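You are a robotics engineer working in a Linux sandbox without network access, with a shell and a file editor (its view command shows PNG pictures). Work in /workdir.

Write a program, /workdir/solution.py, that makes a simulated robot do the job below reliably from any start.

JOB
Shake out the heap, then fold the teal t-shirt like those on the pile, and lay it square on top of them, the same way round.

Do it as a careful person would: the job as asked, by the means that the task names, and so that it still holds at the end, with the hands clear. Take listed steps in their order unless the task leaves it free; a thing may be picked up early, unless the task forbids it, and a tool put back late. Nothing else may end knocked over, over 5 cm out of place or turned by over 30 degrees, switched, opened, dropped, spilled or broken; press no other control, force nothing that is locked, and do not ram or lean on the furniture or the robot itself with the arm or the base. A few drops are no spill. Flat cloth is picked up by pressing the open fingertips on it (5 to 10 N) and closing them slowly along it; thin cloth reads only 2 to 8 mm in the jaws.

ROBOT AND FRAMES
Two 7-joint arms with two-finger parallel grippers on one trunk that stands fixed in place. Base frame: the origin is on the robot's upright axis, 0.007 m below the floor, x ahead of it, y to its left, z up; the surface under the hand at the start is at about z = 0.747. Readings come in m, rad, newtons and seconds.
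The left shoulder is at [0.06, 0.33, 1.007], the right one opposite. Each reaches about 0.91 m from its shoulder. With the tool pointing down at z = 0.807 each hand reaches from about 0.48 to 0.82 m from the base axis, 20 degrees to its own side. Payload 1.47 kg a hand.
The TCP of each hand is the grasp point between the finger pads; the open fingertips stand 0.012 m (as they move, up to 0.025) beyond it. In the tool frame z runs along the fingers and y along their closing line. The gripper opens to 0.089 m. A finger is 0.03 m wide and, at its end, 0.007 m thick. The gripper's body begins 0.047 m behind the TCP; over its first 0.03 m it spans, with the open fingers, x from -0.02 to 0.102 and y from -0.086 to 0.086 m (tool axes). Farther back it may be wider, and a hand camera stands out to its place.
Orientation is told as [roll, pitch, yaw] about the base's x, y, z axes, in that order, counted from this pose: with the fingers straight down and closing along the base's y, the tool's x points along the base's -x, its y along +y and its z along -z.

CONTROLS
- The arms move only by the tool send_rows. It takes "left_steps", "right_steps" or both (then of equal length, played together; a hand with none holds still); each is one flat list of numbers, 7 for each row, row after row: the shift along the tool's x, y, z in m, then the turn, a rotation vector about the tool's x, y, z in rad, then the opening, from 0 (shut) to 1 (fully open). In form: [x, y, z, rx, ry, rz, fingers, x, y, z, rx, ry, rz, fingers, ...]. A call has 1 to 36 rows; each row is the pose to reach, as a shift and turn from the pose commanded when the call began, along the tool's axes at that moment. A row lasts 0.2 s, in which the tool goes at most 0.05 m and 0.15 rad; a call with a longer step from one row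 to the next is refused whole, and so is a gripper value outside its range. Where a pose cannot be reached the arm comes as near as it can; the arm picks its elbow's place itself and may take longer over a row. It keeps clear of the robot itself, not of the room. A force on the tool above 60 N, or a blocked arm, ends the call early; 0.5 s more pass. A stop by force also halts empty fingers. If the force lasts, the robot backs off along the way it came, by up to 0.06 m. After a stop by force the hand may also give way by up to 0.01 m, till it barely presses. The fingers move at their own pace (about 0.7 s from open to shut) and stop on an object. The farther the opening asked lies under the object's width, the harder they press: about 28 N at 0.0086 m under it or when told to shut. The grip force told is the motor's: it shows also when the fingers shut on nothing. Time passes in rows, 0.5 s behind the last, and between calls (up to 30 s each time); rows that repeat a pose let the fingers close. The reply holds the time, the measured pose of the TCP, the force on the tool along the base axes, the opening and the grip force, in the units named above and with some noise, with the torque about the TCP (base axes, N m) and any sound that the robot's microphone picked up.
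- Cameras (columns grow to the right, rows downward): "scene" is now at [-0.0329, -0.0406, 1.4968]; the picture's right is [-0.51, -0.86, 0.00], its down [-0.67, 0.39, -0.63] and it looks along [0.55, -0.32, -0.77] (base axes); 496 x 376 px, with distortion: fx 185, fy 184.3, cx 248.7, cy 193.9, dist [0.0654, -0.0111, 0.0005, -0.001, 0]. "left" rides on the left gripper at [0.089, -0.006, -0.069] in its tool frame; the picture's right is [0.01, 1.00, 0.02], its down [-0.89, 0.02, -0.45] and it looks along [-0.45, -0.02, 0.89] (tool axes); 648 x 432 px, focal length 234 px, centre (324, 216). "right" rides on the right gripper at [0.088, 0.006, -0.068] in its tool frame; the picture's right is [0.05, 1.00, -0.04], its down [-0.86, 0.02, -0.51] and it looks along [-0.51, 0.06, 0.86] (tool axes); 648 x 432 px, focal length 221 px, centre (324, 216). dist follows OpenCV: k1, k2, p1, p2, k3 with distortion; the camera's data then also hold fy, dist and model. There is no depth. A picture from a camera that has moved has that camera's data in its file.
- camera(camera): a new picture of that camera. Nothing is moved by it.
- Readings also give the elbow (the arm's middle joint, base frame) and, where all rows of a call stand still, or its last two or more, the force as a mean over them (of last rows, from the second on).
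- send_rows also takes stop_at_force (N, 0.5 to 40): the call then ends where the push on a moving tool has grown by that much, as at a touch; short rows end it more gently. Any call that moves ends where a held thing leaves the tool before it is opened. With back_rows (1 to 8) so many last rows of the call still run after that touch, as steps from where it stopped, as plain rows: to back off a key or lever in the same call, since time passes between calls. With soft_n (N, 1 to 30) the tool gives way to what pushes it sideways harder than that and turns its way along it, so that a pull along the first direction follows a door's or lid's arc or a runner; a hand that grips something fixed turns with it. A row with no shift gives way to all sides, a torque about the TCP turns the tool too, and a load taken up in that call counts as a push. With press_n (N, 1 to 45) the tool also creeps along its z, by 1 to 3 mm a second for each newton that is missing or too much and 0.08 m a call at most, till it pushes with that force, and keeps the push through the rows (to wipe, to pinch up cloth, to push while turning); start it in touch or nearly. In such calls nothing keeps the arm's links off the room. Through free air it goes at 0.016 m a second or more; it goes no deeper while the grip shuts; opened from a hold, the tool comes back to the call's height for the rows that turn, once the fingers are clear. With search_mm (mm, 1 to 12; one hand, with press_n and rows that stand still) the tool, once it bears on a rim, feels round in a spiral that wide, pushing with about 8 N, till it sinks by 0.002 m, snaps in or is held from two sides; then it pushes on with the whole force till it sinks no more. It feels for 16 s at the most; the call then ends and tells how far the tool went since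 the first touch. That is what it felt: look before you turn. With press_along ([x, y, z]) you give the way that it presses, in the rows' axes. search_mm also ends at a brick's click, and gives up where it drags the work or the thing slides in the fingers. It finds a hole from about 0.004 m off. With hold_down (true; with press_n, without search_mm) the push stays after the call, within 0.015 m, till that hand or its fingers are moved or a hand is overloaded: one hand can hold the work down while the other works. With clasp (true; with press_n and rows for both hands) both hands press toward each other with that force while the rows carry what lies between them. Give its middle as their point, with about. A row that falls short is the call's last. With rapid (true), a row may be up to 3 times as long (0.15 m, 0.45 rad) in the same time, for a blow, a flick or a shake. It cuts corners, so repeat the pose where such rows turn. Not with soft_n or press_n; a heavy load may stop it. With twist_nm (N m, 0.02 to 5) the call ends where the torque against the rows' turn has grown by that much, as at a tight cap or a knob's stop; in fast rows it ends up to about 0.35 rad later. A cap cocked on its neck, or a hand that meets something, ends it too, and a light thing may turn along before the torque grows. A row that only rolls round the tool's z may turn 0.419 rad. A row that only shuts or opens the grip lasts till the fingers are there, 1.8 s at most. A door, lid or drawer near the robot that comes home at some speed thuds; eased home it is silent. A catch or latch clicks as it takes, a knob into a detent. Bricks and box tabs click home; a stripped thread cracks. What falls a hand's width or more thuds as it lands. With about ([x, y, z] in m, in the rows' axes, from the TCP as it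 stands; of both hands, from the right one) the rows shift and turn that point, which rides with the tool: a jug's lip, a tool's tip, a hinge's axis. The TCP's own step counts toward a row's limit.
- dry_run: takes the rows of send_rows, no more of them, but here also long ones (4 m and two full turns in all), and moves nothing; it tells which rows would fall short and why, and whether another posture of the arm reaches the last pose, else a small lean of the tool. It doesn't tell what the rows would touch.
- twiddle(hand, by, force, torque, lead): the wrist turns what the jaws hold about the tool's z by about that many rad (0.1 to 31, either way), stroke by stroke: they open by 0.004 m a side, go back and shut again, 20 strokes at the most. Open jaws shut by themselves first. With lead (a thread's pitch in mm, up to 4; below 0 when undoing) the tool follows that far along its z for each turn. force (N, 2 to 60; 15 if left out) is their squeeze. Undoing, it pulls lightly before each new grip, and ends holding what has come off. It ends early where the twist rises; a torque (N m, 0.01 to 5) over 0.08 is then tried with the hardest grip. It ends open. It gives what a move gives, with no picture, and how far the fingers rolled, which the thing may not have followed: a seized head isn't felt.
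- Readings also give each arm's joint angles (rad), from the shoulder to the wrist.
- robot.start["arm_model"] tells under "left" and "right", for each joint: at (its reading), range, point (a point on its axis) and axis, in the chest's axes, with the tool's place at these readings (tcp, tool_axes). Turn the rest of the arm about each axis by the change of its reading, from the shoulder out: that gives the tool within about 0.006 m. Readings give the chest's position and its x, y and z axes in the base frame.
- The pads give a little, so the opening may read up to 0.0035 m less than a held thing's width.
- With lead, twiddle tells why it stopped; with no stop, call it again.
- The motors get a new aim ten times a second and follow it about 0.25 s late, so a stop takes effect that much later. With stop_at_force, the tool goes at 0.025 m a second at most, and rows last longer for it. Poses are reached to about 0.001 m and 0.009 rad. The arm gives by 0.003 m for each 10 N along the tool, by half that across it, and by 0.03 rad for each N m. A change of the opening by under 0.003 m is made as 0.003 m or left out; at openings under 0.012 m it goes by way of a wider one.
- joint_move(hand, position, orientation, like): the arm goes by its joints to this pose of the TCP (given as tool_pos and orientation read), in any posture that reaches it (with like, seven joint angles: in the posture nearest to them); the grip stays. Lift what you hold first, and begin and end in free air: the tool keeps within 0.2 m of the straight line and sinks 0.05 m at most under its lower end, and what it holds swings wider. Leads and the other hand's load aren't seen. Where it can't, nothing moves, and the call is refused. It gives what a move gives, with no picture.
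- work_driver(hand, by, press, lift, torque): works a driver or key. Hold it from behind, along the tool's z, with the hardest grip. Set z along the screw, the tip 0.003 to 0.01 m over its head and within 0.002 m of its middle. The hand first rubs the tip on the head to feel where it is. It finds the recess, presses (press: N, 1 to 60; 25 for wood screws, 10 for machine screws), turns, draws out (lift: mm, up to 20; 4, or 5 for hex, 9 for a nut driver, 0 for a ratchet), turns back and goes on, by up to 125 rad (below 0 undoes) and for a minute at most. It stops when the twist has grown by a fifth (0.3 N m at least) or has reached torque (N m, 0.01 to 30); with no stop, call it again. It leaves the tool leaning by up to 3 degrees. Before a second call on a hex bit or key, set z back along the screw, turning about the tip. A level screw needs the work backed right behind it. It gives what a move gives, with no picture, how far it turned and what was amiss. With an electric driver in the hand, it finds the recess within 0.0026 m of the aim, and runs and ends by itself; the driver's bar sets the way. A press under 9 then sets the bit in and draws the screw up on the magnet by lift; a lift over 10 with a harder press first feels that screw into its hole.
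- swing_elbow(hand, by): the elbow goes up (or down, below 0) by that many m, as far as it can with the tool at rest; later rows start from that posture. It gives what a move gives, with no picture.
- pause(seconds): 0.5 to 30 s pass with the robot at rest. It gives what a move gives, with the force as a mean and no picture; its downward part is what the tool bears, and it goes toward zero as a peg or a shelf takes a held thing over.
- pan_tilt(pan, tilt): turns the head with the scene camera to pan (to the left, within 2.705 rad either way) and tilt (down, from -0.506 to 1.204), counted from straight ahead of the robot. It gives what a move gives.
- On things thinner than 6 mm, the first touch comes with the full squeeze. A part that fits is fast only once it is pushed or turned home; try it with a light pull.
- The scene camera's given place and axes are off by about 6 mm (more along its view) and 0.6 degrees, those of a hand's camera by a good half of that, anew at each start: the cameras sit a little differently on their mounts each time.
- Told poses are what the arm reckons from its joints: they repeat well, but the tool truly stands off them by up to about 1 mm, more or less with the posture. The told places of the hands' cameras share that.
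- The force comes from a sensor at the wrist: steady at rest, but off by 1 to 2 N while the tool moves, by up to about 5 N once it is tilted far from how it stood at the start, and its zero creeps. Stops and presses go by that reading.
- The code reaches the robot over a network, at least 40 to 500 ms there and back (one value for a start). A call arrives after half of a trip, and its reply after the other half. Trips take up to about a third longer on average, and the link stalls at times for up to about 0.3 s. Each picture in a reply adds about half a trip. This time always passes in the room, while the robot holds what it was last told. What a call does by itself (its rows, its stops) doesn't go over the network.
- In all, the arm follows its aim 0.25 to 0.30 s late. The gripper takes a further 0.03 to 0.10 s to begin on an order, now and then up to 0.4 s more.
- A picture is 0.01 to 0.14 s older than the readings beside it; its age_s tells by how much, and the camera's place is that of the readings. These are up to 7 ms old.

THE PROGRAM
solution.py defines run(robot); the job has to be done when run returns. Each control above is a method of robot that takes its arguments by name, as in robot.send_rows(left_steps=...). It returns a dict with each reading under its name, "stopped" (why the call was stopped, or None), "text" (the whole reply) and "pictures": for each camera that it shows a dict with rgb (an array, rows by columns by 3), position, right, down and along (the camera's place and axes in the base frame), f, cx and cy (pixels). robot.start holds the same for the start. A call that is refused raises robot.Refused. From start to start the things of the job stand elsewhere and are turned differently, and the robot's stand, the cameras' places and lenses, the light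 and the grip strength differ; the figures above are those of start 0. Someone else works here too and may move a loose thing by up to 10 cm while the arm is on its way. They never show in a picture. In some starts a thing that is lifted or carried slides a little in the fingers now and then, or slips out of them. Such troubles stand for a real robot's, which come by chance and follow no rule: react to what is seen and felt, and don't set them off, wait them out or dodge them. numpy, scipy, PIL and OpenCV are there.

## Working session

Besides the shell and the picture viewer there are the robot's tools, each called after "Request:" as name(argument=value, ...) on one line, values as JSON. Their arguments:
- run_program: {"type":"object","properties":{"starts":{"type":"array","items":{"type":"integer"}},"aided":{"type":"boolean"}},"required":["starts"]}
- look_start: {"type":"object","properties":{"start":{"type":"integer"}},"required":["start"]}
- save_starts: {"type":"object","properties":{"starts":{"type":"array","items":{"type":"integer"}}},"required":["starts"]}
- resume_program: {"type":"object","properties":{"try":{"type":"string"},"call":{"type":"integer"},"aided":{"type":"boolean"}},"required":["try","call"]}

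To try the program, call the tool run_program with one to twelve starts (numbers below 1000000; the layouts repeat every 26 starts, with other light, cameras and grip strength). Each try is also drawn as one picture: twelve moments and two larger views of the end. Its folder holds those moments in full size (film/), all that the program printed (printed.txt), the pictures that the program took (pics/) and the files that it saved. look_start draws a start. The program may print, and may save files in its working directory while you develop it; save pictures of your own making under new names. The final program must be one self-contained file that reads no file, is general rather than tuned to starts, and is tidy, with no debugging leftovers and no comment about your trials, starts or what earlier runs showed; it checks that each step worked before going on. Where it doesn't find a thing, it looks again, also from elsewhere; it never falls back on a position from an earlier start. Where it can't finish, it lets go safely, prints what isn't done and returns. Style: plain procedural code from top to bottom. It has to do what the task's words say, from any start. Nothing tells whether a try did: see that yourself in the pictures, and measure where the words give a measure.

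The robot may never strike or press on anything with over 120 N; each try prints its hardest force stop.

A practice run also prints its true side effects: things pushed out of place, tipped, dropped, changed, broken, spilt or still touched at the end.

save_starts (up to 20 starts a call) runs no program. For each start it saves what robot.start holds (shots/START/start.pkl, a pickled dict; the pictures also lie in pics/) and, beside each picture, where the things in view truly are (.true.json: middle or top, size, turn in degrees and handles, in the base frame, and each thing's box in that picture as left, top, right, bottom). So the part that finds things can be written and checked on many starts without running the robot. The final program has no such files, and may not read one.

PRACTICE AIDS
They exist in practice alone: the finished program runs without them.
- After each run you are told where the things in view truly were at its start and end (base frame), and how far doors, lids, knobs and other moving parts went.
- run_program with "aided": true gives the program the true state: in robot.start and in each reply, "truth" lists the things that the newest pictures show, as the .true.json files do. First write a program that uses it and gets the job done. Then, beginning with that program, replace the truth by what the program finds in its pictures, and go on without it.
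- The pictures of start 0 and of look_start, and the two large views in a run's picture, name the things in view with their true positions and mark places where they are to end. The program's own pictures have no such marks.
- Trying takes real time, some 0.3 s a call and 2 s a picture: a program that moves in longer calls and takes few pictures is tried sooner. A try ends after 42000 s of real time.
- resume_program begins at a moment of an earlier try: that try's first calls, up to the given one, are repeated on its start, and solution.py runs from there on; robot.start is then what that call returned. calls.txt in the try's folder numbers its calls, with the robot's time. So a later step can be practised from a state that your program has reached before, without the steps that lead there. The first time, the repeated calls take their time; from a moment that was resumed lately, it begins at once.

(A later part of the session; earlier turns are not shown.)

```bash
cd /workdir && cat src/20_vision.py src/25_fit.py
```

```text
# ---------------------------------------------------------------- seeing
# Pictures are redrawn onto a map of the table, whose columns run along x and whose rows run along y.

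CELL = 0.002
MAP_ORIGIN = np.array([0.10, -1.15])
MAP_SHAPE = (800, 500)
TEAL = (56, 90, 88)


def to_cells(points):
    return (np.asarray(points) - MAP_ORIGIN) / CELL


def from_cells(cells):
    return np.asarray(cells) * CELL + MAP_ORIGIN


def map_points():
    return from_cells(np.dstack(np.meshgrid(np.arange(MAP_SHAPE[1]), np.arange(MAP_SHAPE[0]))))


def points_of(mask):
    return from_cells(np.argwhere(mask)[:, ::-1])


def sample(field, points):
    cells = np.rint(to_cells(points)).astype(int)
    return field[np.clip(cells[..., 1], 0, MAP_SHAPE[0] - 1), np.clip(cells[..., 0], 0, MAP_SHAPE[1] - 1)]


def depth_in(mask):
    return cv2.distanceTransform(np.pad(mask, 1).astype(np.uint8), cv2.DIST_L2, 5)[1:-1, 1:-1] * CELL


def distance_to(mask):
    return np.minimum(cv2.distanceTransform((~mask).astype(np.uint8), cv2.DIST_L2, 5), 1e4) * CELL


def outside_of(mask):
    """The distance from a mask's outline, below zero within it."""
    return distance_to(mask) - depth_in(mask)


def grown(mask, radius):
    return distance_to(mask) <= radius


def opened(mask, radius):
    return grown(depth_in(mask) > radius, radius) & mask


def area(mask):
    return mask.sum() * CELL ** 2


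def pieces(mask, least=0.0):
    """The connected parts of a mask, largest first."""
    count, labels, stats, _ = cv2.connectedComponentsWithStats(mask.astype(np.uint8))
    order = sorted(range(1, count), key=lambda k: -stats[k, cv2.CC_STAT_AREA])
    return [labels == k for k in order if stats[k, cv2.CC_STAT_AREA] * CELL ** 2 > least]


def outline(mask):
    contours = cv2.findContours(mask.astype(np.uint8), cv2.RETR_EXTERNAL, cv2.CHAIN_APPROX_NONE)[0]
    return from_cells(max(contours, key=len)[:, 0])


def filled(polygon):
    corners = np.rint(to_cells(polygon)).astype(np.int32)
    return cv2.fillPoly(np.zeros(MAP_SHAPE, np.uint8), [corners], 1) > 0


def hull(mask):
    return filled(cv2.convexHull(points_of(mask).astype(np.float32))[:, 0])


def pixels(picture, points):
    offset = np.asarray(points) - picture["position"]
    depth = np.maximum(offset @ picture["along"], 1e-3)
    x, y = offset @ picture["right"] / depth, offset @ picture["down"] / depth
    k1, k2 = picture.get("dist", (0, 0))[:2]
    square = np.minimum(x * x + y * y, 3)
    bulge = 1 + k1 * square + k2 * square ** 2
    return np.stack([picture["cx"] + picture["f"] * x * bulge,
                     picture["cy"] + picture.get("fy", picture["f"]) * y * bulge], -1).astype(np.float32)


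def unhidden(picture, pose):
    """The pixels of a hand's picture that its own gripper does not cover."""
    clear = np.ones(picture["rgb"].shape[:2], np.uint8)
    clear[int(picture["cy"] + 0.62 * picture["f"]):] = 0
    half = pose[6] / 2
    for side in (-1, 1):
        finger = np.array([(x, side * y, z) for x in (-0.02, 0.02) for y, z in (
            (half - 0.005, 0.02), (half + 0.013, 0.02), (half - 0.005, -0.05), (half + 0.04, -0.05))])
        shape = cv2.convexHull(pixels(picture, pose[:3] + finger @ axes(pose).T))
        cv2.fillConvexPoly(clear, shape.astype(np.int32), 0)
    return clear


def redraw(picture, points):
    """The picture's colours at a grid of points in the room, and which of them it shows."""
    spots = pixels(picture, points)
    clear = picture.get("clear", np.ones(picture["rgb"].shape[:2], np.uint8))
    colours = cv2.remap(np.ascontiguousarray(picture["rgb"]), spots, None, cv2.INTER_LINEAR,
                        borderMode=cv2.BORDER_REPLICATE)
    return colours.astype(np.float32), cv2.remap(clear, spots, None, cv2.INTER_NEAREST) > 0


def from_above(picture, height):
    return redraw(picture, np.dstack([map_points(), np.full(MAP_SHAPE, height)]))


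def teal(colours, level=0.03):
    red, green, blue = np.moveaxis(cv2.GaussianBlur(colours, (0, 0), 0.8), -1, 0)
    total = red + green + blue + 10
    return ((green - red) / total > level) & (blue > red) & (blue - red < 1.8 * (green - red))


def teal_things(colours, seen):
    return [ndimage.binary_fill_holes(piece) for piece in pieces(opened(teal(colours) & seen, 0.006), 0.008)]


def blueness(colours, mask):
    red, green, blue = np.median(colours[mask], axis=0)
    return (blue - red) / max(green - red, 1)


def print_in(colours, cloth):
    """The light part of the chest print, where the cloth shows it."""
    plain = np.median(colours[cloth], axis=0)
    light = (depth_in(cloth) > 0.006) & (colours[..., 0] > 1.15 * plain[1]) & (colours[..., 1] > 1.15 * plain[1])
    return opened(light, 0.003)


def with_print(colours, cloth, allowed):
    """The cloth together with its print, which is not teal but is bluer than the table."""
    near = grown(hull(cloth), 0.02) & allowed & ~grown(cloth, 0.003)
    if near.any():
        smooth = cv2.GaussianBlur(colours, (0, 0), 0.8) + 3
        blue = smooth[..., 2] / smooth.sum(2)
        level = np.percentile(blue[near], 40)
        bluer = opened(near & (blue > level + max(0.45 * (np.median(blue[cloth]) - level), 0.04)), 0.003)
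        cloth = pieces(cloth | grown(bluer, 0.004) & (grown(cloth, 0.003) | bluer))[0]
    return ndimage.binary_fill_holes(cloth)


def bare_table(colours, seen, cloth):
    """The stretch of table top round the cloth, up to the sharp edges of other things and of the table."""
    smooth = cv2.GaussianBlur(colours, (0, 0), 2.2) + 12
    shares = smooth / smooth.sum(2, keepdims=True)
    light = np.log(smooth.sum(2))
    tint = np.sqrt(sum((slope ** 2).sum(2) for slope in np.gradient(shares, axis=(0, 1))))
    slopes = np.dstack(np.gradient(light))
    around = grown(cloth, 0.08) & ~grown(cloth, 0.02) & seen
    plain = slopes[around & (tint < 2 * np.median(tint[around]))]
    spread, directions = np.linalg.eigh(np.cov(plain.T))
    shade = np.linalg.norm(slopes @ directions / np.maximum(5 * np.sqrt(spread), 0.02), axis=2)
    edges = np.zeros(MAP_SHAPE, bool)
    for piece in pieces((tint > max(0.0022, 3.5 * np.median(tint[around]))) | (shade > 1), 0.0005):
        edges |= piece
    inner = pieces(depth_in(seen & ~edges & ~cloth) > 0.02, 0.01)
    return grown(max(inner, key=lambda piece: (piece & around).sum()), 0.026) if inner else seen & False


def photo(job, hand):
    picture = dict(job.robot.camera(camera=hand)["pictures"][hand])
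    pose = changed(where(job, hand), gap=job.reply[hand + "_finger_gap"])
    picture["clear"] = unhidden(picture, pose)
    picture["position"] = picture["position"] + axes(pose) @ job.lens_shift[hand]
    log_photo(job, hand, picture)  #D
    return picture


def camera_mount(job, hand):
    """Where a hand's camera sits in the tool's frame, and the tilt that points its clear view straight down."""
    picture, pose = job.robot.start["pictures"].get(hand) or photo(job, hand), where(job, hand)
    lens = (picture["position"] - pose[:3]) @ axes(pose)
    top_row = (picture["along"] - picture["down"] * picture["cy"] / picture["f"]) @ axes(pose)
    aim = unit(top_row) + unit(np.array([0, 0, 0.012]) - lens)
    return lens, np.arctan2(-aim[0], aim[2])


def view_pose(job, centre, height, yaw):
    """The pose of the right hand that brings its camera over `centre`, as nearly as the arm reaches."""
    lens, tilt = job.mount
    pose = np.array([*centre, job.table + height, yaw, *(tilt * ray(yaw)), FULL_GAP])
    pose[:3] -= axes(pose) @ lens
    pose[0] = max(pose[0], 0.27)
    while spare_reach("right", fingertips(pose), pose[4:6]) < 0.02:
        pose[:3] += 0.01 * unit(SHOULDER["right"] - pose[:3])
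    return pose


def look(job, centre, height, yaw=0.0):
    travel(job, "right", view_pose(job, centre, height, yaw))
    return photo(job, "right")


def shirt_in(job, picture, above=0.005):
    """The loose shirt as a picture shows it on the table, or None."""
    colours, seen = from_above(picture, job.table + above)
    pile = grown(job.pile.mask, 0.008)
    lens = picture["position"]
    scale = (lens[2] - job.table - above) / (lens[2] - job.table - PILE_HEIGHT)
    pile = hull(pile | filled(lens[:2] + (outline(pile) - lens[:2]) * scale))
    found = pieces(opened(teal(colours) & seen & ~pile & (job.room > -0.05), 0.003), 0.006)
    if not found:
        return None
    mask = with_print(colours, found[0], seen & ~pile & (job.room > 0))
    return SimpleNamespace(mask=mask, colours=colours, print=print_in(colours, mask),
                           centre=points_of(mask).mean(0), whole=not (grown(mask, 0.006) & ~seen).any())


def print_shift(job, picture):
    """How far from its place a picture shows the pile's print; None if that place is hidden."""
    colours, seen = from_above(picture, job.table + PILE_HEIGHT)
    around = size(map_points() - job.pile.print_at) < 0.052
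    printed = points_of(print_in(colours, job.pile.mask) & around)
    if not seen[around].all():
        return None
    return printed.mean(0) - job.pile.print_at if len(printed) else np.ones(2)


def find_shirt(job, height=0.5, above=0.005):
    """Look where the shirt was last, and from elsewhere if that does not show all of it."""
    places = [job.shirt_at, job.middle, job.middle + (0, -0.25), job.middle + (-0.15, 0.1)]
    shirt = None
    for _ in range(4):
        picture = look(job, places.pop(0), height)
        moved = print_shift(job, picture)
        log(job, "MOVED?", moved)  #D
        if moved is not None and size(moved) > 0.012:
            find_pile(job, job.pile.centre)
        shirt = shirt_in(job, picture, above) or shirt
        if shirt and shirt.whole:
            break
        places, height = ([shirt.centre] if shirt else []) + places, 0.58
    if not shirt:
        raise Unfinished("the t-shirt is not to be seen on the table")
    job.shirt_at = shirt.centre
    return shirt


def squared_up(mask, angle):
    """Middle, heading, length and width of a four-sided piece whose long sides run roughly toward `angle`."""
    edge, centre = outline(mask), points_of(mask).mean(0)
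    for _ in range(2):
        local = turned(edge - centre, -angle)
        sides = local[np.abs(local[:, 0]) < np.ptp(local[:, 0]) / 2 - 0.04]
        if min((sides[:, 1] > 0).sum(), (sides[:, 1] < 0).sum()) > 20:
            angle += np.mean([np.arctan(np.polyfit(*sides[sides[:, 1] * side > 0].T, 1)[0]) for side in (-1, 1)])
    along, across = turned(edge, -angle).T
    low, high = np.transpose([np.percentile(along, (3, 99)), np.percentile(across, (6, 94))])
    return SimpleNamespace(mask=mask, centre=turned((low + high) / 2, angle), angle=wrap(angle),
                           length=high[0] - low[0], width=high[1] - low[1])


def folded_shape(mask, printed):
    """The rectangle of a folded shirt that lies print up, heading toward its collar."""
    centre, _, degrees = cv2.minAreaRect(outline(mask).astype(np.float32))
    print_at = points_of(printed).mean(0)
    box = squared_up(mask, max(np.radians(degrees + 90 * np.arange(4)), key=lambda a: ray(a) @ (centre - print_at)))
    box.print_at = print_at
    return box


# ---------------------------------------------------------------- the table and what is on it

def pile_likeness(colours, mask):
    box = cv2.minAreaRect(outline(mask).astype(np.float32))[1]
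    return area(mask) / (box[0] * box[1]) + min(area(print_in(colours, mask)) / area(mask), 0.08) * 5


def behind_front_edge(views, things):
    """The far side of the table's front edge: a sharp, straight line that all views show at the same place."""
    best, limit = (-np.inf,), outline(hull(things))
    for angle in np.radians(np.arange(-20, 20.1, 0.5)):
        offsets = np.linspace(0.1, (limit @ ray(angle)).min(), 150)
        grid = offsets[:, None, None] * ray(angle) + np.linspace(-0.75, 0.1, 60)[:, None] * left_of(ray(angle))
        before, behind = grid - 0.006 * ray(angle), grid + 0.006 * ray(angle)
        steps = np.minimum([size(sample(colours, before) - sample(colours, behind)) for colours, _ in views], 50)
        shown = np.array([sample(seen, before) & sample(seen & ~things, behind) for _, seen in views])
        scores = ((steps * shown).sum(2) / (shown.sum(2) + 5)).min(0) * np.exp(2 * grid[..., 0].mean(1))
        best = max(best, (scores.max(), angle, offsets[np.argmax(scores)]))
    return map_points() @ ray(best[1]) > best[2]


def deepest_in_reach(mask):
    depth = depth_in(mask) * (size(from_shoulder("right", map_points())) < 0.62)
    return from_cells(np.unravel_index(np.argmax(depth), MAP_SHAPE)[::-1])


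def survey(job):
    """Map the free table, the pile and the heap from several views."""
    bare, views, finds = np.zeros(MAP_SHAPE, bool), [], []
    for centre in ((0.48, -0.25), (0.58, -0.50), (0.62, -0.15), (0.45, -0.45)):
        colours, seen = from_above(look(job, centre, 0.6), job.table)
        views.append((colours, seen))
        things = [thing for thing in teal_things(colours, seen) if blueness(colours, thing) < 1.48]
        if things:
            bare |= bare_table(colours, seen, np.any(things, axis=0))
        if len(things) >= 2:
            things.sort(key=lambda thing: -pile_likeness(colours, thing))
            heap = min(things[1:], key=lambda thing: abs(blueness(colours, thing) - blueness(colours, things[0])))
            finds.append((things[0], heap))
        if len(finds) == 2:
            break
    if not finds or not bare.any():
        raise Unfinished("the heap and the pile are not both to be seen")
    pile, heap = (np.any(masks, axis=0) for masks in zip(*finds))
    job.top = hull(bare | pile | heap) & behind_front_edge(views[:2], grown(pile | heap, 0.01))
    things = opened(job.top & ~bare & ~grown(pile | heap, 0.03), 0.012)
    job.free = job.top & ~np.any([np.zeros(MAP_SHAPE, bool), *pieces(things, 0.008)], axis=0)
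    job.elbowroom = outside_of(job.top & ~job.free)
    job.shirt_at = points_of(heap).mean(0)
    job.middle = deepest_in_reach(job.free & ~pile)
    touch_table(job, deepest_in_reach(bare & job.top & ~heap))
    if not find_pile(job, points_of(finds[0][0]).mean(0)):
        raise Unfinished("the pile cannot be measured")
    align_camera(job)
    find_pile(job, job.pile.centre)


def touch_table(job, spot):
    high, above, below = (pose_at(job, "right", spot, height, 0.0, 0.04) for height in (0.15, 0.035, -0.04))
    glide(job, {"right": [high, above]})
    if glide(job, {"right": [below]}, stop_at_force=4):
        raise Unfinished("the table is not felt where it was seen")
    play(job, {"right": [where(job, "right")] * 3}, press_n=5)
    job.table = fingertips(where(job, "right"))[2] + 0.001


def align_camera(job):
    """Correct the right camera's place on its hand, so that it sees the pile's print at one spot from everywhere."""
    spot = SHOULDER["right"][:2] + 0.45 * unit(from_shoulder("right", job.pile.centre))
    aside = job.pile.centre + 0.3 * unit(job.middle - job.pile.centre) - (0.06, 0)
    effects, shifts = [], []
    for centre, yaw in ((aside, 0.0), (spot, -0.9), (spot, 1.5)):
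        picture = look(job, centre, 0.5, yaw)
        shift = print_shift(job, picture)
        if shift is not None:
            slope = (job.pile.print_at - picture["position"][:2]) / (picture["position"][2] - job.table - PILE_HEIGHT)
            effects.extend(np.hstack([np.eye(2), -np.column_stack([np.eye(2), slope]) @ axes(where(job, "right"))]))
            shifts.extend(shift)
    if len(shifts) == 6:
        correction = np.linalg.lstsq(effects, shifts, rcond=None)[0][2:]
        log(job, "ALIGN", correction, np.array(shifts))  #D
        job.lens_shift["right"] = correction * (size(correction) < 0.025)


def pile_in(job, picture, near, height=PILE_HEIGHT):
    """The folded shirt that a picture shows whole, with its print, close to a point; or None."""
    colours, seen = from_above(picture, job.table + height)
    for mask in sorted(teal_things(colours, seen), key=lambda thing: size(points_of(thing).mean(0) - near))[:1]:
        prints = pieces(print_in(colours, hull(mask)), 0.001)
        if prints and not (grown(mask, 0.006) & ~seen).any():
            pile = folded_shape(mask, prints[0])
            log_map(job, "pile", colours, [mask, job.free], [pile.centre, pile.centre + 0.1 * ray(pile.angle)])  #D
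            log(job, "PILE", pile.centre, pile.angle, pile.length, pile.width, "print", pile.print_at)  #D
            if size(pile.centre - near) < 0.14 and pile.length * pile.width < 0.058:
                return pile
    return None


def find_pile(job, near):
    """Measure the pile from straight above and note how much room is left round it; tells whether it was seen."""
    for height in (0.4, 0.5, 0.58):
        pile = pile_in(job, look(job, near, height), near)
        if pile:
            job.pile = pile
            free = job.free & ~pile.mask
            job.room, job.gangway = -outside_of(free), outside_of(job.top & ~free)
            return True
    return False


# ---------------------------------------------------------------- the cut of a t-shirt
# In the shirt's own frame x runs from the hem to the collar and y across; the origin is the body's middle.

HALF_CUT = np.array([(0.202, 0), (0.215, 0.052), (0.200, 0.066), (0.172, 0.140),
                     (0.115, 0.250), (0.030, 0.207), (0.043, 0.160), (-0.215, 0.157)])
CUT = np.vstack([HALF_CUT, HALF_CUT[:0:-1] * (1, -1)])
HEM_CORNERS, SLEEVE_TIPS, CUT_SHOULDERS = CUT[[7, 8]], CUT[[4, 11]], CUT[[3, 12]]
CUT_AT = from_cells(MAP_SHAPE[::-1]) / 2 + MAP_ORIGIN / 2
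CUT_MASK = filled(CUT + CUT_AT)
CUT_DISTANCE = outside_of(CUT_MASK)
CUT_EDGE = outline(CUT_MASK)[::10] - CUT_AT
CUT_COLLAR = np.array([(np.interp(abs(y), *HALF_CUT[:4].T[::-1]), y) for y in np.linspace(-0.1, 0.1, 31)])
CUT_SIDES = np.array([(x, y) for x in np.linspace(-0.15, -0.02, 8) for y in (-0.158, 0.158)])
CUT_HEM = np.linspace((-0.215, -0.08), (-0.215, 0.08), 7)


def smooth_sample(field, points):
    return ndimage.map_coordinates(field, to_cells(points).T[::-1], order=1, mode="nearest")


def mirrored(points, crease):
    """How far points lie beyond a crease (normal's heading, offset), and their mirror images in it."""
    beyond = points @ ray(crease[0]) - crease[1]
    return beyond, points - 2 * beyond[..., None] * ray(crease[0])


def misfits(edge, outside, centre, angle, crease, read):
    """Distances between a seen outline and the cut, laid at `centre` and `angle` and folded over at `crease`."""
    centre = np.asarray(centre)[..., None, :]
    beyond, image = mirrored(edge, crease)
    layers = [read(CUT_DISTANCE, turned(points - centre, -angle) + CUT_AT) for points in (edge, image)]
    model = turned(CUT_EDGE, angle) + centre
    over, image = mirrored(model, crease)
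    sticking_out = read(outside, np.where(over[..., None] > 0, image, model))
    return np.concatenate([np.maximum(beyond, np.minimum(*layers)), sticking_out], -1)


def fit_creased(shirt):
    """The best match of the cut, folded over along one crease, to the shirt's outline."""
    edge = outline(shirt.mask)
    normals = np.radians(np.arange(0, 360, 3))
    offsets = edge @ ray(normals).T
    rims = np.percentile(offsets, 90, axis=0)
    straight = np.exp(-((offsets - rims) / 0.015) ** 2).sum(0)
    peaks = np.flatnonzero(straight == ndimage.maximum_filter1d(straight, 11, mode="wrap"))
    edge, outside = edge[::max(len(edge) // 80, 1)], distance_to(shirt.mask)
    centres = shirt.centre + np.dstack(np.meshgrid(*[np.linspace(-0.14, 0.14, 15)] * 2)).reshape(-1, 2)
    guesses = []
    for peak in peaks[np.argsort(-straight[peaks])[:4]]:
        crease = normals[peak], rims[peak]
        kept = centres[mirrored(centres, crease)[0] < 0.03]
        for angle in np.radians(np.arange(0, 360, 10)):
            cost = np.abs(misfits(edge, outside, kept, angle, crease, sample)).mean(1)
            guesses.append((cost.min(), *kept[np.argmin(cost)], angle, *crease))
    fits = [optimize.least_squares(lambda p: misfits(edge, outside, p[:2], p[2], p[3:], smooth_sample), guess[1:],
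                                   loss="soft_l1", f_scale=0.005, diff_step=1e-3, max_nfev=25)
            for guess in sorted(guesses)[:8]]
    best = min(fits, key=lambda fit: fit.cost)
    return SimpleNamespace(centre=best.x[:2], angle=wrap(best.x[2]), crease=best.x[3:], error=np.abs(best.fun).mean())


def fit_open(shirt, angle):
    """The cut laid onto an open shirt by its collar, which lies roughly toward `angle`, and by its sides."""
    outside = outside_of(shirt.mask)
    marks = np.vstack([CUT_COLLAR, CUT_SIDES])
    fits = [optimize.least_squares(lambda p: smooth_sample(outside, turned(marks, p[2]) + p[:2]),
                                   [*(shirt.centre + shift * left_of(ray(angle))), angle + turn],
                                   loss="soft_l1", f_scale=0.004)
            for shift in (-0.02, 0.02) for turn in (-0.1, 0.1)]
    best = min(fits, key=lambda fit: fit.cost)
    return SimpleNamespace(centre=best.x[:2], angle=wrap(best.x[2]), crease=(0, 9), error=np.abs(best.fun).mean())


def placed(fit, points):
    """Where points of the cut lie on the table."""
    points = turned(points, fit.angle) + fit.centre
    over, image = mirrored(points, fit.crease)
    return np.where(over[..., None] > 0, image, points)
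```

```bash
cd /workdir && cat src/30_unfold.py
```

```text
# ---------------------------------------------------------------- taking and letting go

def holds(job, *hands, least=0.00015):
    return all(job.gap[hand] == 0 and job.reply[hand + "_finger_gap"] > least for hand in hands)


def easy_yaw(hand, point, yaw):
    """Of the two yaws with the same closing line, the one in the middle of the wrist's range."""
    outward = heading(from_shoulder(hand, point))
    return outward + wrap(yaw - outward, np.pi)


def pinch_yaw(job, hand, point, yaw):
    """The yaw nearest to the wanted one at which the hand gets both fingertips down to a point."""
    yaws = yaw + np.linspace(0, wrap(heading(from_shoulder(hand, point)) - yaw), 16)
    return yaws[np.argmax(np.minimum(spare_on_table(job, hand, point, yaws, (-0.25, 0, 0.3, 0.6)), 0.018))]


def come_down(job, poses):
    if any(spare_reach(hand, fingertips(pose), pose[4:6]) < 0.008 for hand, pose in poses.items()):
        log(job, "UNREACHABLE")  #D
        return False
    return glide(job, {hand: [lifted_clear(job, hand), *(within_reach(hand, changed(pose, (0, 0, rise)))
                                                         for rise in (0.1, 0.02, 0))] for hand, pose in poses.items()})


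def pinch(job, poses, shift=(0, 0, 0)):
    """Press the open fingertips on the cloth and close them along it; tells whether all hands hold it."""
    parts = (0, 0, 0, *np.linspace(0, 1, 7), 1)
    if come_down(job, poses):
        play(job, {hand: [changed(pose, part * np.array(shift), (1 - part) * pose[6]) for part in parts]
                   for hand, pose in poses.items()}, press_n=7)
    return holds(job, *poses)


def let_go(job, hands, sweep, gap=0.03):
    """Open the fingers and draw them up out of the cloth, moving by `sweep` meanwhile."""
    stroke = ((0, 0), (0, 0), (0.4, 0.002), (0.8, 0.008), (1, 0.03), (1, 0.07))
    play(job, {hand: [within_reach(hand, changed(where(job, hand), (*(part * sweep), rise), gap))
                      for part, rise in stroke] for hand in hands})


def set_down(job):
    """Whatever went wrong: trail what is still held onto the free table, and clear both hands."""
    holding, laid = [hand for hand in HANDS if holds(job, hand)][-1:], None
    for hand in HANDS:
        if hand not in holding:
            if job.gap[hand] < 0.03:
                play(job, {hand: [changed(where(job, hand), gap=0.04)] * 3})
            park(job, hand)
    for hand in holding:
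        laid = lay_rope(job, hand)
        park(job, hand)
    return laid


# ---------------------------------------------------------------- both hands together
# A pair is the left and the right hand's point; its line runs from the first to the second.

def pair_at(middle, line, span):
    return np.stack([middle + side * span / 2 * ray(line) for side in (-1, 1)], -2)


def line_of(pair):
    return wrap(heading(pair[..., 1, :] - pair[..., 0, :]) + 1.4) - 1.4


def span_of(pair):
    return size(pair[..., 1, :] - pair[..., 0, :])


def hands_at(job):
    return np.array([fingertips(where(job, hand))[:2] for hand in HANDS])


def leans_for(pair):
    """Hands that work close together lean apart."""
    return np.clip((0.22 - span_of(pair)) / 0.065, 0, 1.6)[..., None] * (0.25, -0.09)


def both_at(job, pair, height, gap=0.0, roll=0.0, twists=(0, 0)):
    """The poses of both hands; in the air, hands that are one behind the other roll toward their own sides."""
    line = line_of(pair)
    apart = (line - np.clip(line, -2.1, -0.8)) * min(3.5 * height, 0.55)
    return {hand: pose_at(job, hand, point, height, line + twist, gap, lean, roll + side * apart)
            for hand, side, point, twist, lean in zip(HANDS, (-1, 1), pair, twists, leans_for(pair))}


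def carry(job, stations, twists=(0, 0), mover=glide, **options):
    poses = [both_at(job, *station, twists=twists) for station in stations]
    return mover(job, {hand: [both[hand] for both in poses] for hand in HANDS}, **options)


def arms_cost(pair):
    """A cost for wrists that come near the other arm, their own shoulder or the end of their turning range."""
    line = line_of(pair)
    wrists = pair - HAND_LENGTH * leans_for(pair)[..., None] * ray(line)[..., None, :]
    cost = 0
    for index, (hand, side) in enumerate(zip(HANDS, (-1, 1))):
        arm, other = from_shoulder(hand, wrists[..., index, :]), from_shoulder(hand, wrists[..., 1 - index, :])
        ahead, aside = np.moveaxis(turned(other, -heading(arm)), -1, 0)
        cost += excess(0.16 - side * aside - 0.5 * np.maximum(ahead - size(arm), 0), 0.04)
        cost += excess(0.29 - size(arm), 0.04) + excess(np.abs(line - heading(arm)) - 2.7, 0.2)
    return cost + excess(0.14 - span_of(pair), 0.02)


def crowding(job, hand, points):
    """A cost for a hand on the table that, leaning as its reach demands, comes near an edge or another thing."""
    arm = from_shoulder(hand, points)
    overhang = 1.2 * arm * np.clip(size(arm)[..., None] - 0.70, 0, 0.14)
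    clearance = np.minimum(*(sample(job.elbowroom, points - part * overhang) for part in (0.4, 1)))
    return excess(0.035 - sample(job.room, points), 0.02) + excess(0.1 - clearance, 0.04)


def stretch_cost(hand, points):
    stretch = size(from_shoulder(hand, points))
    return excess(stretch - 0.68, 0.15) ** 2 + excess(stretch - 0.83, 0.015)


def awkwardness(job, pair):
    """How hard it is to put both hands on the table at once; 1 is about the limit."""
    return arms_cost(pair) + sum(crowding(job, hand, points) + stretch_cost(hand, points)
                                 for hand, points in zip(HANDS, np.moveaxis(pair, -2, 0)))


# ---------------------------------------------------------------- shaking out

ROPE = 0.47
SHOW_AT, SHOW_HEIGHT = np.array([0.50, -0.22]), 0.54
HANG_ORIGIN = np.array([0.60, 0.0])
# Ways to lay the shirt down: beyond the hands (1) or on the robot's side of them (-1), how much farther than
# the hands its lower end is to land (that takes a fling), and a cost for the risk that it lands badly.
LAYS = ((1, -0.02, 0), (-1, -0.02, 0), (1, 0.05, 1.5), (1, 0.11, 3))


def shake(job, *hands):
    poses = {hand: where(job, hand) for hand in hands}
    play(job, {hand: [changed(pose, (0, 0, -drop)) for drop in (0.1, 0.1, 0, 0, 0.1, 0.1, 0)]
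               for hand, pose in poses.items()}, rapid=True)


def tip_of(shirt, score):
    """The best point of the outline, and the direction in which the cloth runs out to it."""
    edge = outline(shirt.mask)
    tip = edge[np.argmax(score(edge))]
    cloth = points_of(shirt.mask)
    return tip, unit(tip - cloth[size(cloth - tip) < 0.04].mean(0))


def grip_by(shirt, score):
    tip, out = tip_of(shirt, score)
    return tip - 0.018 * out


def plan_rope(job):
    """The start and heading of a free line on the table that begins within the left hand's reach."""
    def cost(plans):
        line = plans[:, None, :2] + np.linspace(0, ROPE + 0.04, 9)[:, None] * ray(plans[:, 2:])
        room = sample(job.room, line)
        lack = np.maximum([0.09, 0.11, 0.13, 0.14, 0.14, 0.14, 0.13, 0.1, 0.08] - room, 0).sum(1)
        left, right = size(from_shoulder("left", line[:, 0])), size(from_shoulder("right", line[:, -1]))
        return (lack - 0.05 * room.mean(1) + 0.3 * np.maximum(left - 0.66, 0) + 3 * np.maximum(left - 0.76, 0)
                + np.maximum(right - 0.70, 0))

    plan = cheapest(cost, (0.25, -0.6, -2.1), (0.8, 0.3, -0.95))[1]
    return plan[:2], plan[2]


def lay_rope(job, hand, turn=0.0):
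    """Lift what one hand holds, shake it out, and trail it onto the table with its lowest end first."""
    start, angle = plan_rope(job)
    length = ROPE if hand == "right" else 0.04
    poses = [pose_at(job, hand, start + along * length * ray(angle), height, angle + turn)
             for along, height in ((0.3, 0.60), (-0.06, 0.57), (0.02, 0.48), (0.5, 0.245), (1, 0.015))]
    glide(job, {hand: [lifted_clear(job, hand), poses[0]]})
    if holds(job, hand):
        shake(job, hand)
    laid = holds(job, hand) and glide(job, {hand: poses[1:]})
    let_go(job, [hand], 0.02 * ray(angle))
    job.shirt_at = start + ray(angle) * length / 2
    return SimpleNamespace(along=ray(angle), out=np.zeros(2), way=0) if laid and hand == "right" else None


def bare_pairs(fit):
    """The hem's corners and the sleeves' tips, where both lie bare in a fitted shape, each with its name."""
    found = []
    for in_cut, name in ((HEM_CORNERS, "hem"), (SLEEVE_TIPS, "sleeves")):
        over, image = mirrored(turned(in_cut, fit.angle) + fit.centre, fit.crease)
        covered = sample(CUT_DISTANCE, turned(image - fit.centre, -fit.angle) + CUT_AT) < 0.01
        if not (covered & (np.abs(over) > 0.04)).any():
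            found += [(placed(fit, in_cut[::order]), name) for order in (1, -1)]
    return found


def choose_hold(job, shirt, fit, wanted):
    """The best two places to take a recognised shape by and their name, if any are within reach."""
    options = [(np.inf, None, None)]
    for guesses, name in bare_pairs(fit):
        pair = np.array([grip_by(shirt, lambda edge: 0.9 * edge @ unit(guess - shirt.centre) - size(edge - guess))
                         for guess in guesses])
        if awkwardness(job, pair) < 1.5:
            options.append(((name != wanted) + 0.5 * awkwardness(job, pair), pair, name))
    return min(options, key=lambda option: option[0])[1:]


def choose_ends(job, shirt, laid, shortest):
    """Two places to take an unknown shape by: both ends of a rope, or else one end and what hung lowest."""
    left, low, right = (grip_by(shirt, lambda edge: edge @ toward)
                        for toward in (-laid.along - 0.4 * laid.out, laid.out, laid.along - 0.4 * laid.out))
    pairs = np.array([(left, low), (low, right)] if laid.way else [(left, right)])
    spans = span_of(pairs) * (awkwardness(job, pairs) < 1.5)
    log(job, "ROPE", *span_of(pairs), awkwardness(job, pairs))  #D
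    return (pairs[np.argmax(spans)], "ends") if spans.max() > shortest else (None, None)


def hanging_view(job):
    """The shirt between the hands, drawn onto the upright plane through them, their middle at HANG_ORIGIN."""
    picture = job.robot.camera(camera="scene")["pictures"]["scene"]
    log_photo(job, "scene", picture)  #D
    middle = np.mean([fingertips(where(job, hand)) for hand in HANDS], axis=0)
    flat = map_points() - HANG_ORIGIN
    points = middle + flat @ [[*ray(line_of(hands_at(job))), 0], [0, 0, 1]]
    colours, seen = redraw(picture, points)
    sight = points - picture["position"]
    drop = job.table + PILE_HEIGHT - picture["position"][2]
    behind = picture["position"] + sight * drop / np.minimum(sight[..., 2:], -1e-3)
    seen &= ~sample(grown(job.pile.mask, 0.02), behind[..., :2])
    seen &= (flat[..., 1] < 0.06) & (points[..., 2] > job.table)
    surely_cloth = teal(colours) & (size(flat + (0, 0.07)) < 0.07)
    cast = np.median(colours[surely_cloth], axis=0) / TEAL if surely_cloth.any() else 1
    found = pieces(opened(teal(colours / cast, 0.07) & seen, 0.006), 0.015)
    if not found:
        return None
    mask = found[0]
    for piece in pieces(print_in(colours, ndimage.binary_fill_holes(~opened(~mask, 0.04)))):
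        if found[0][grown(piece, 0.026) & ~grown(piece, 0.016)].mean() > 0.5:
            mask = mask | grown(piece, 0.016)
    mask = ndimage.binary_fill_holes(mask)
    return SimpleNamespace(mask=mask, colours=colours, print=print_in(colours, mask), centre=points_of(mask).mean(0))


def plan_lay(job, shape, span, lay, next_step):
    """The cost of laying the hanging shirt down, and the middle and line of the hands at the end of that.

    `shape` is given along the hands' line from its middle, and by depth under it.
    """
    way, gain, risk = lay
    depth, inner = shape[:, 1].max(), shape.mean(0) + 0.45 * (shape[::2] - shape.mean(0))

    def cost(plans):
        def at(points):
            return plans[:, None, :2] + turned(points * (1, way), plans[:, 2:])

        end, start = (at(np.array([(-span / 2, out), (span / 2, out)])) for out in (-0.028, depth - gain))
        total = excess(0.035 - sample(job.room, at(shape)), 0.012).mean(1)
        total += excess(0.025 - sample(job.gangway, at(np.vstack([shape, inner]))), 0.0035).mean(1)
        for index, hand in enumerate(HANDS):
            total += crowding(job, hand, 0.95 * end[:, index] + 0.05 * start[:, index])
            for pair, limit, strain in ((end, 0.85, 3), (start, 0.88, 1)):
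                stretch = size(from_shoulder(hand, pair[:, index]))
                total += 500 * np.maximum(stretch - limit, 0) + strain * np.maximum(stretch - 0.72, 0)
        return total + arms_cost(end) + arms_cost(start) + next_step(at) + 0.1 * (plans[:, 2] + np.pi / 2) ** 2

    least, plan = cheapest(cost, (0.2, -0.7, -2.5), (0.85, 0.2, -0.5))
    return least + risk, plan[:2], plan[2], way, gain


def lay_out(job, shape, twists, face_down, stake, next_step, strict=False):
    """Trail the shirt from both hands onto the table, with a fling where the arms are too short for that.

    It goes the way that is `face_down` unless the other costs less by `stake`: then that way, or if `strict` none.
    """
    span, depth = span_of(hands_at(job)) - 0.012, shape[:, 1].max()
    plans = [plan_lay(job, shape, span, (way, gain, risk + stake * (way != face_down)), next_step)
             for way, gain, risk in LAYS]
    cost, end, line, way, gain = min(plans, key=lambda plan: plan[0])
    log(job, "LAY", cost, end, line, "way", way, "gain", gain, "depth", depth, "span", span, np.array([p[0] for p in plans]))  #D
    if strict and way != face_down:
        return None
    out = way * left_of(ray(line))
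    job.shirt_at = end + out * depth / 2

    def stations(*steps):
        return [(pair_at(end + out * ahead, line, span), height) for ahead, height in steps]

    far, high = depth - gain, depth + 0.07
    if gain > 0:
        back = max(far - 0.3, -0.03)
        laid = carry(job, stations((back, high)), twists) and carry(job, stations(
            (0.7 * back + 0.3 * far, high), (0.3 * back + 0.7 * far, high), (far, high - 0.02),
            (far - 0.01, high - 0.14), (0.8 * far, max(high - 0.26, 0.08)), (0.6 * far, max(high - 0.37, 0.06)),
            (0.42 * far, max(high - 0.48, 0.045)), (0.26 * far, 0.025), (0.12 * far, 0.015), (0.03 * far, 0.012),
            (0, 0.01)), twists, play, rapid=True)
    else:
        laid = carry(job, stations((far - 0.03, high), (far, depth + 0.025), (depth - 0.085, depth - 0.04),
                                   (depth / 2 - 0.045, depth / 2), (-0.015, 0.01)), twists)
    if not laid:
        return None
    let_go(job, HANDS, -0.03 * out)
    park(job, "left")
    return SimpleNamespace(along=ray(line), out=out, way=way)


def hold_up(job, pair, slack, taut):
    """Lift the shirt with both hands, stretch and shake it; returns the view of it and the hands' twists."""
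    line = line_of(pair)
    twists = [pinch_yaw(job, hand, point, line) - line for hand, point in zip(HANDS, pair)]
    if pinch(job, both_at(job, pair, 0.008, 0.04, twists=twists)):
        carry(job, [(pair_at(pair.mean(0), line, span_of(pair) - 0.02), 0.1),
                    (pair_at(SHOW_AT, -np.pi / 2, slack), SHOW_HEIGHT)], twists)
    if holds(job, *HANDS):
        carry(job, [(pair_at(SHOW_AT, -np.pi / 2, taut), SHOW_HEIGHT)], twists, stop_at_force=1.5)
    if holds(job, *HANDS):
        shake(job, *HANDS)
    return holds(job, *HANDS) and hanging_view(job), twists


def spread(job, pair, way):
    """Shake the shirt out by two far ends, and lay it down so that better holds come within reach."""
    hanging, twists = hold_up(job, pair, span_of(pair) - 0.03, span_of(pair) + 0.12)
    if not hanging:
        return None
    fit = fit_creased(hanging)
    log(job, "HANG span", span_of(hands_at(job)), "open", area(hanging.mask) / area(CUT_MASK), "error", fit.error, "print", area(hanging.print), [w for _, w in bare_pairs(fit)])  #D
    log_map(job, "hang", hanging.colours, [hanging.mask, hanging.print], [HANG_ORIGIN], [placed(fit, CUT_EDGE)])  #D

    def next_hold(at):
        return np.min([(name != "hem") + 4 * np.tanh(awkwardness(job, at((points - HANG_ORIGIN) * (1, -1))) / 3)
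                       for points, name in bare_pairs(fit)] or [0], axis=0)

    face_down = 1 if area(hanging.print) > 0.0004 else way or -1
    hem_is_next = any(name == "hem" for _, name in bare_pairs(fit))
    return lay_out(job, (outline(hanging.mask)[::16] - HANG_ORIGIN) * (1, -1), twists,
                   face_down, 2.5 * hem_is_next, next_hold)


def hung_by_hem(points):
    """Where points of the cut hang under the hem's middle; the sleeves droop."""
    return np.column_stack([np.clip(points[:, 1], -0.21, 0.21), points[:, 0] + 0.195])


def spread_by_hem(job, pair, way):
    """Shake the shirt out by its hem and lay it on its face, the way that is known or that its print shows."""
    hanging, twists = hold_up(job, pair, min(span_of(pair), 0.25), 0.32)
    if not hanging:
        return None
    log(job, "HANG span", span_of(hands_at(job)), "open", area(hanging.mask) / area(CUT_MASK), "print", area(hanging.print))  #D
    log_map(job, "hang", hanging.colours, [hanging.mask, hanging.print], [HANG_ORIGIN])  #D

    def side_folds(at):
        stretch = size(from_shoulder("right", at(hung_by_hem(np.vstack([HEM_CORNERS, SLEEVE_TIPS])))))
        return (excess(stretch - 0.72, 0.08) + excess(0.28 - stretch, 0.06)).sum(1)

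    way = way or (1 if area(hanging.print) > 0.0004 else -1)
    return lay_out(job, hung_by_hem(CUT_EDGE[::2]), twists, way, 2.5, side_folds, strict=job.rounds > 5)


def leeway_of(job):
    """The factor on all tolerances, which widen a little as the rounds run out."""
    return np.interp(job.rounds, (0, ROUNDS - 10), (1.6, 1))


def lies_open(job, shirt, fit):
    """Whether the shirt lies whole from collar to hem, with its sides spread out."""
    outside = outside_of(shirt.mask)
    flaws = [np.abs(sample(outside, placed(fit, marks))).max() / limit
             for marks, limit in ((CUT_COLLAR, 0.015), (CUT_SHOULDERS, 0.022), (CUT_SIDES, 0.03), (CUT_HEM, 0.03))]
    log(job, "OPEN?", np.array(flaws), "error", fit.error, "print", area(shirt.print))  #D
    return max(flaws) < leeway_of(job)


def choose_tip(job, shirt, along):
    """The bit of cloth that sticks out most, away from both ends of its length; its direction and prominence."""
    core = distance_to(opened(shirt.mask, min(0.05, 0.8 * depth_in(shirt.mask).max())))
    ends = [] if along is None else np.percentile(outline(shirt.mask) @ along, (0, 100))

    def prominence(edge):
        cost = 2 * np.maximum(0.05 - sample(job.room, edge), 0)
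        cost += np.maximum(np.abs(size(from_shoulder("right", edge)) - 0.53) - 0.26, 0)
        for end, keep_off in zip(ends, (0.06, 0.11)):
            cost += np.maximum(keep_off - np.abs(edge @ along - end), 0)
        return sample(core, edge) - cost

    tip, out = tip_of(shirt, lambda edge: prominence(edge) + edge @ job.random.normal(0, 0.03, 2))
    return tip, out, prominence(tip)


def dangle(job, shirt, step, laid):
    """Shake the shirt out by one bit of it and lay it down at full length; returns the bit's name, and how it lies."""
    tip, out, prominence = choose_tip(job, shirt, laid and laid.along)
    if laid and (step in (None, "flank") or step == "tip" and prominence < 0.035):
        step, (tip, out) = "end", tip_of(shirt, lambda edge: -edge @ laid.along)
    else:
        step = "flank" if step in ("tip", "end") else "tip"
    log(job, "SINGLE", step, tip, prominence)  #D
    yaw = pinch_yaw(job, "right", tip, easy_yaw("right", tip, heading(out)))
    taken = pinch(job, {"right": pose_at(job, "right", tip - 0.018 * out, 0.008, yaw, 0.045)})
    return step, taken and lay_rope(job, "right", np.pi * (ray(yaw) @ out < 0))


def shake_out(job, laid):
    """Work from the heap to a shirt that lies open on its face; returns the view of it and the fitted cut.

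    Dangling brings a corner to each end, spreading by those shows both sleeves, and spreading by them the hem.
    """
    step, dangles, guesses = None, 0, 0
    while job.rounds > 0:
        job.rounds -= 1
        shirt = find_shirt(job)
        pair, hold, way = None, None, None
        if step == "hem":
            fit, face_up = fit_open(shirt, heading(laid.out)), area(shirt.print) > 0.0004
            log_map(job, "flat", shirt.colours, [shirt.mask], [], [placed(fit, CUT_EDGE)])  #D
            if lies_open(job, shirt, fit) and not face_up:
                return shirt, fit
            if fit.error < job.random.uniform(0.008, 0.02):
                pair, hold = choose_hold(job, shirt, fit, "sleeves")
                way = laid.way * (-1) ** (int(face_up) + (hold == "sleeves"))
        elif laid and area(shirt.mask) > 0.47 * area(CUT_MASK):
            fit = fit_creased(shirt)
            log(job, "CREASED", fit.error, [(w, round(float(awkwardness(job, p)), 1)) for p, w in bare_pairs(fit)])  #D
            if fit.error < job.random.uniform(0.007, 0.014):
                pair, hold = choose_hold(job, shirt, fit, "hem")
        if laid and not hold and guesses < 3:
            pair, hold = choose_ends(job, shirt, laid, np.interp(dangles, (0, 1, 6), (0.25, 0.41, 0.35)))
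        if hold:
            log(job, "PAIR", repr(hold), pair.ravel())  #D
            step, laid = hold, (spread_by_hem if hold == "hem" else spread)(job, pair, way)
        else:
            step, laid = dangle(job, shirt, step, laid)
        dangles, guesses = (0, guesses + (hold == "ends")) if hold else (dangles + 1, 0)
        if not laid:
            step, laid = None, set_down(job)
    raise Unfinished("the t-shirt is not folded: it would not come to lie neatly")
```

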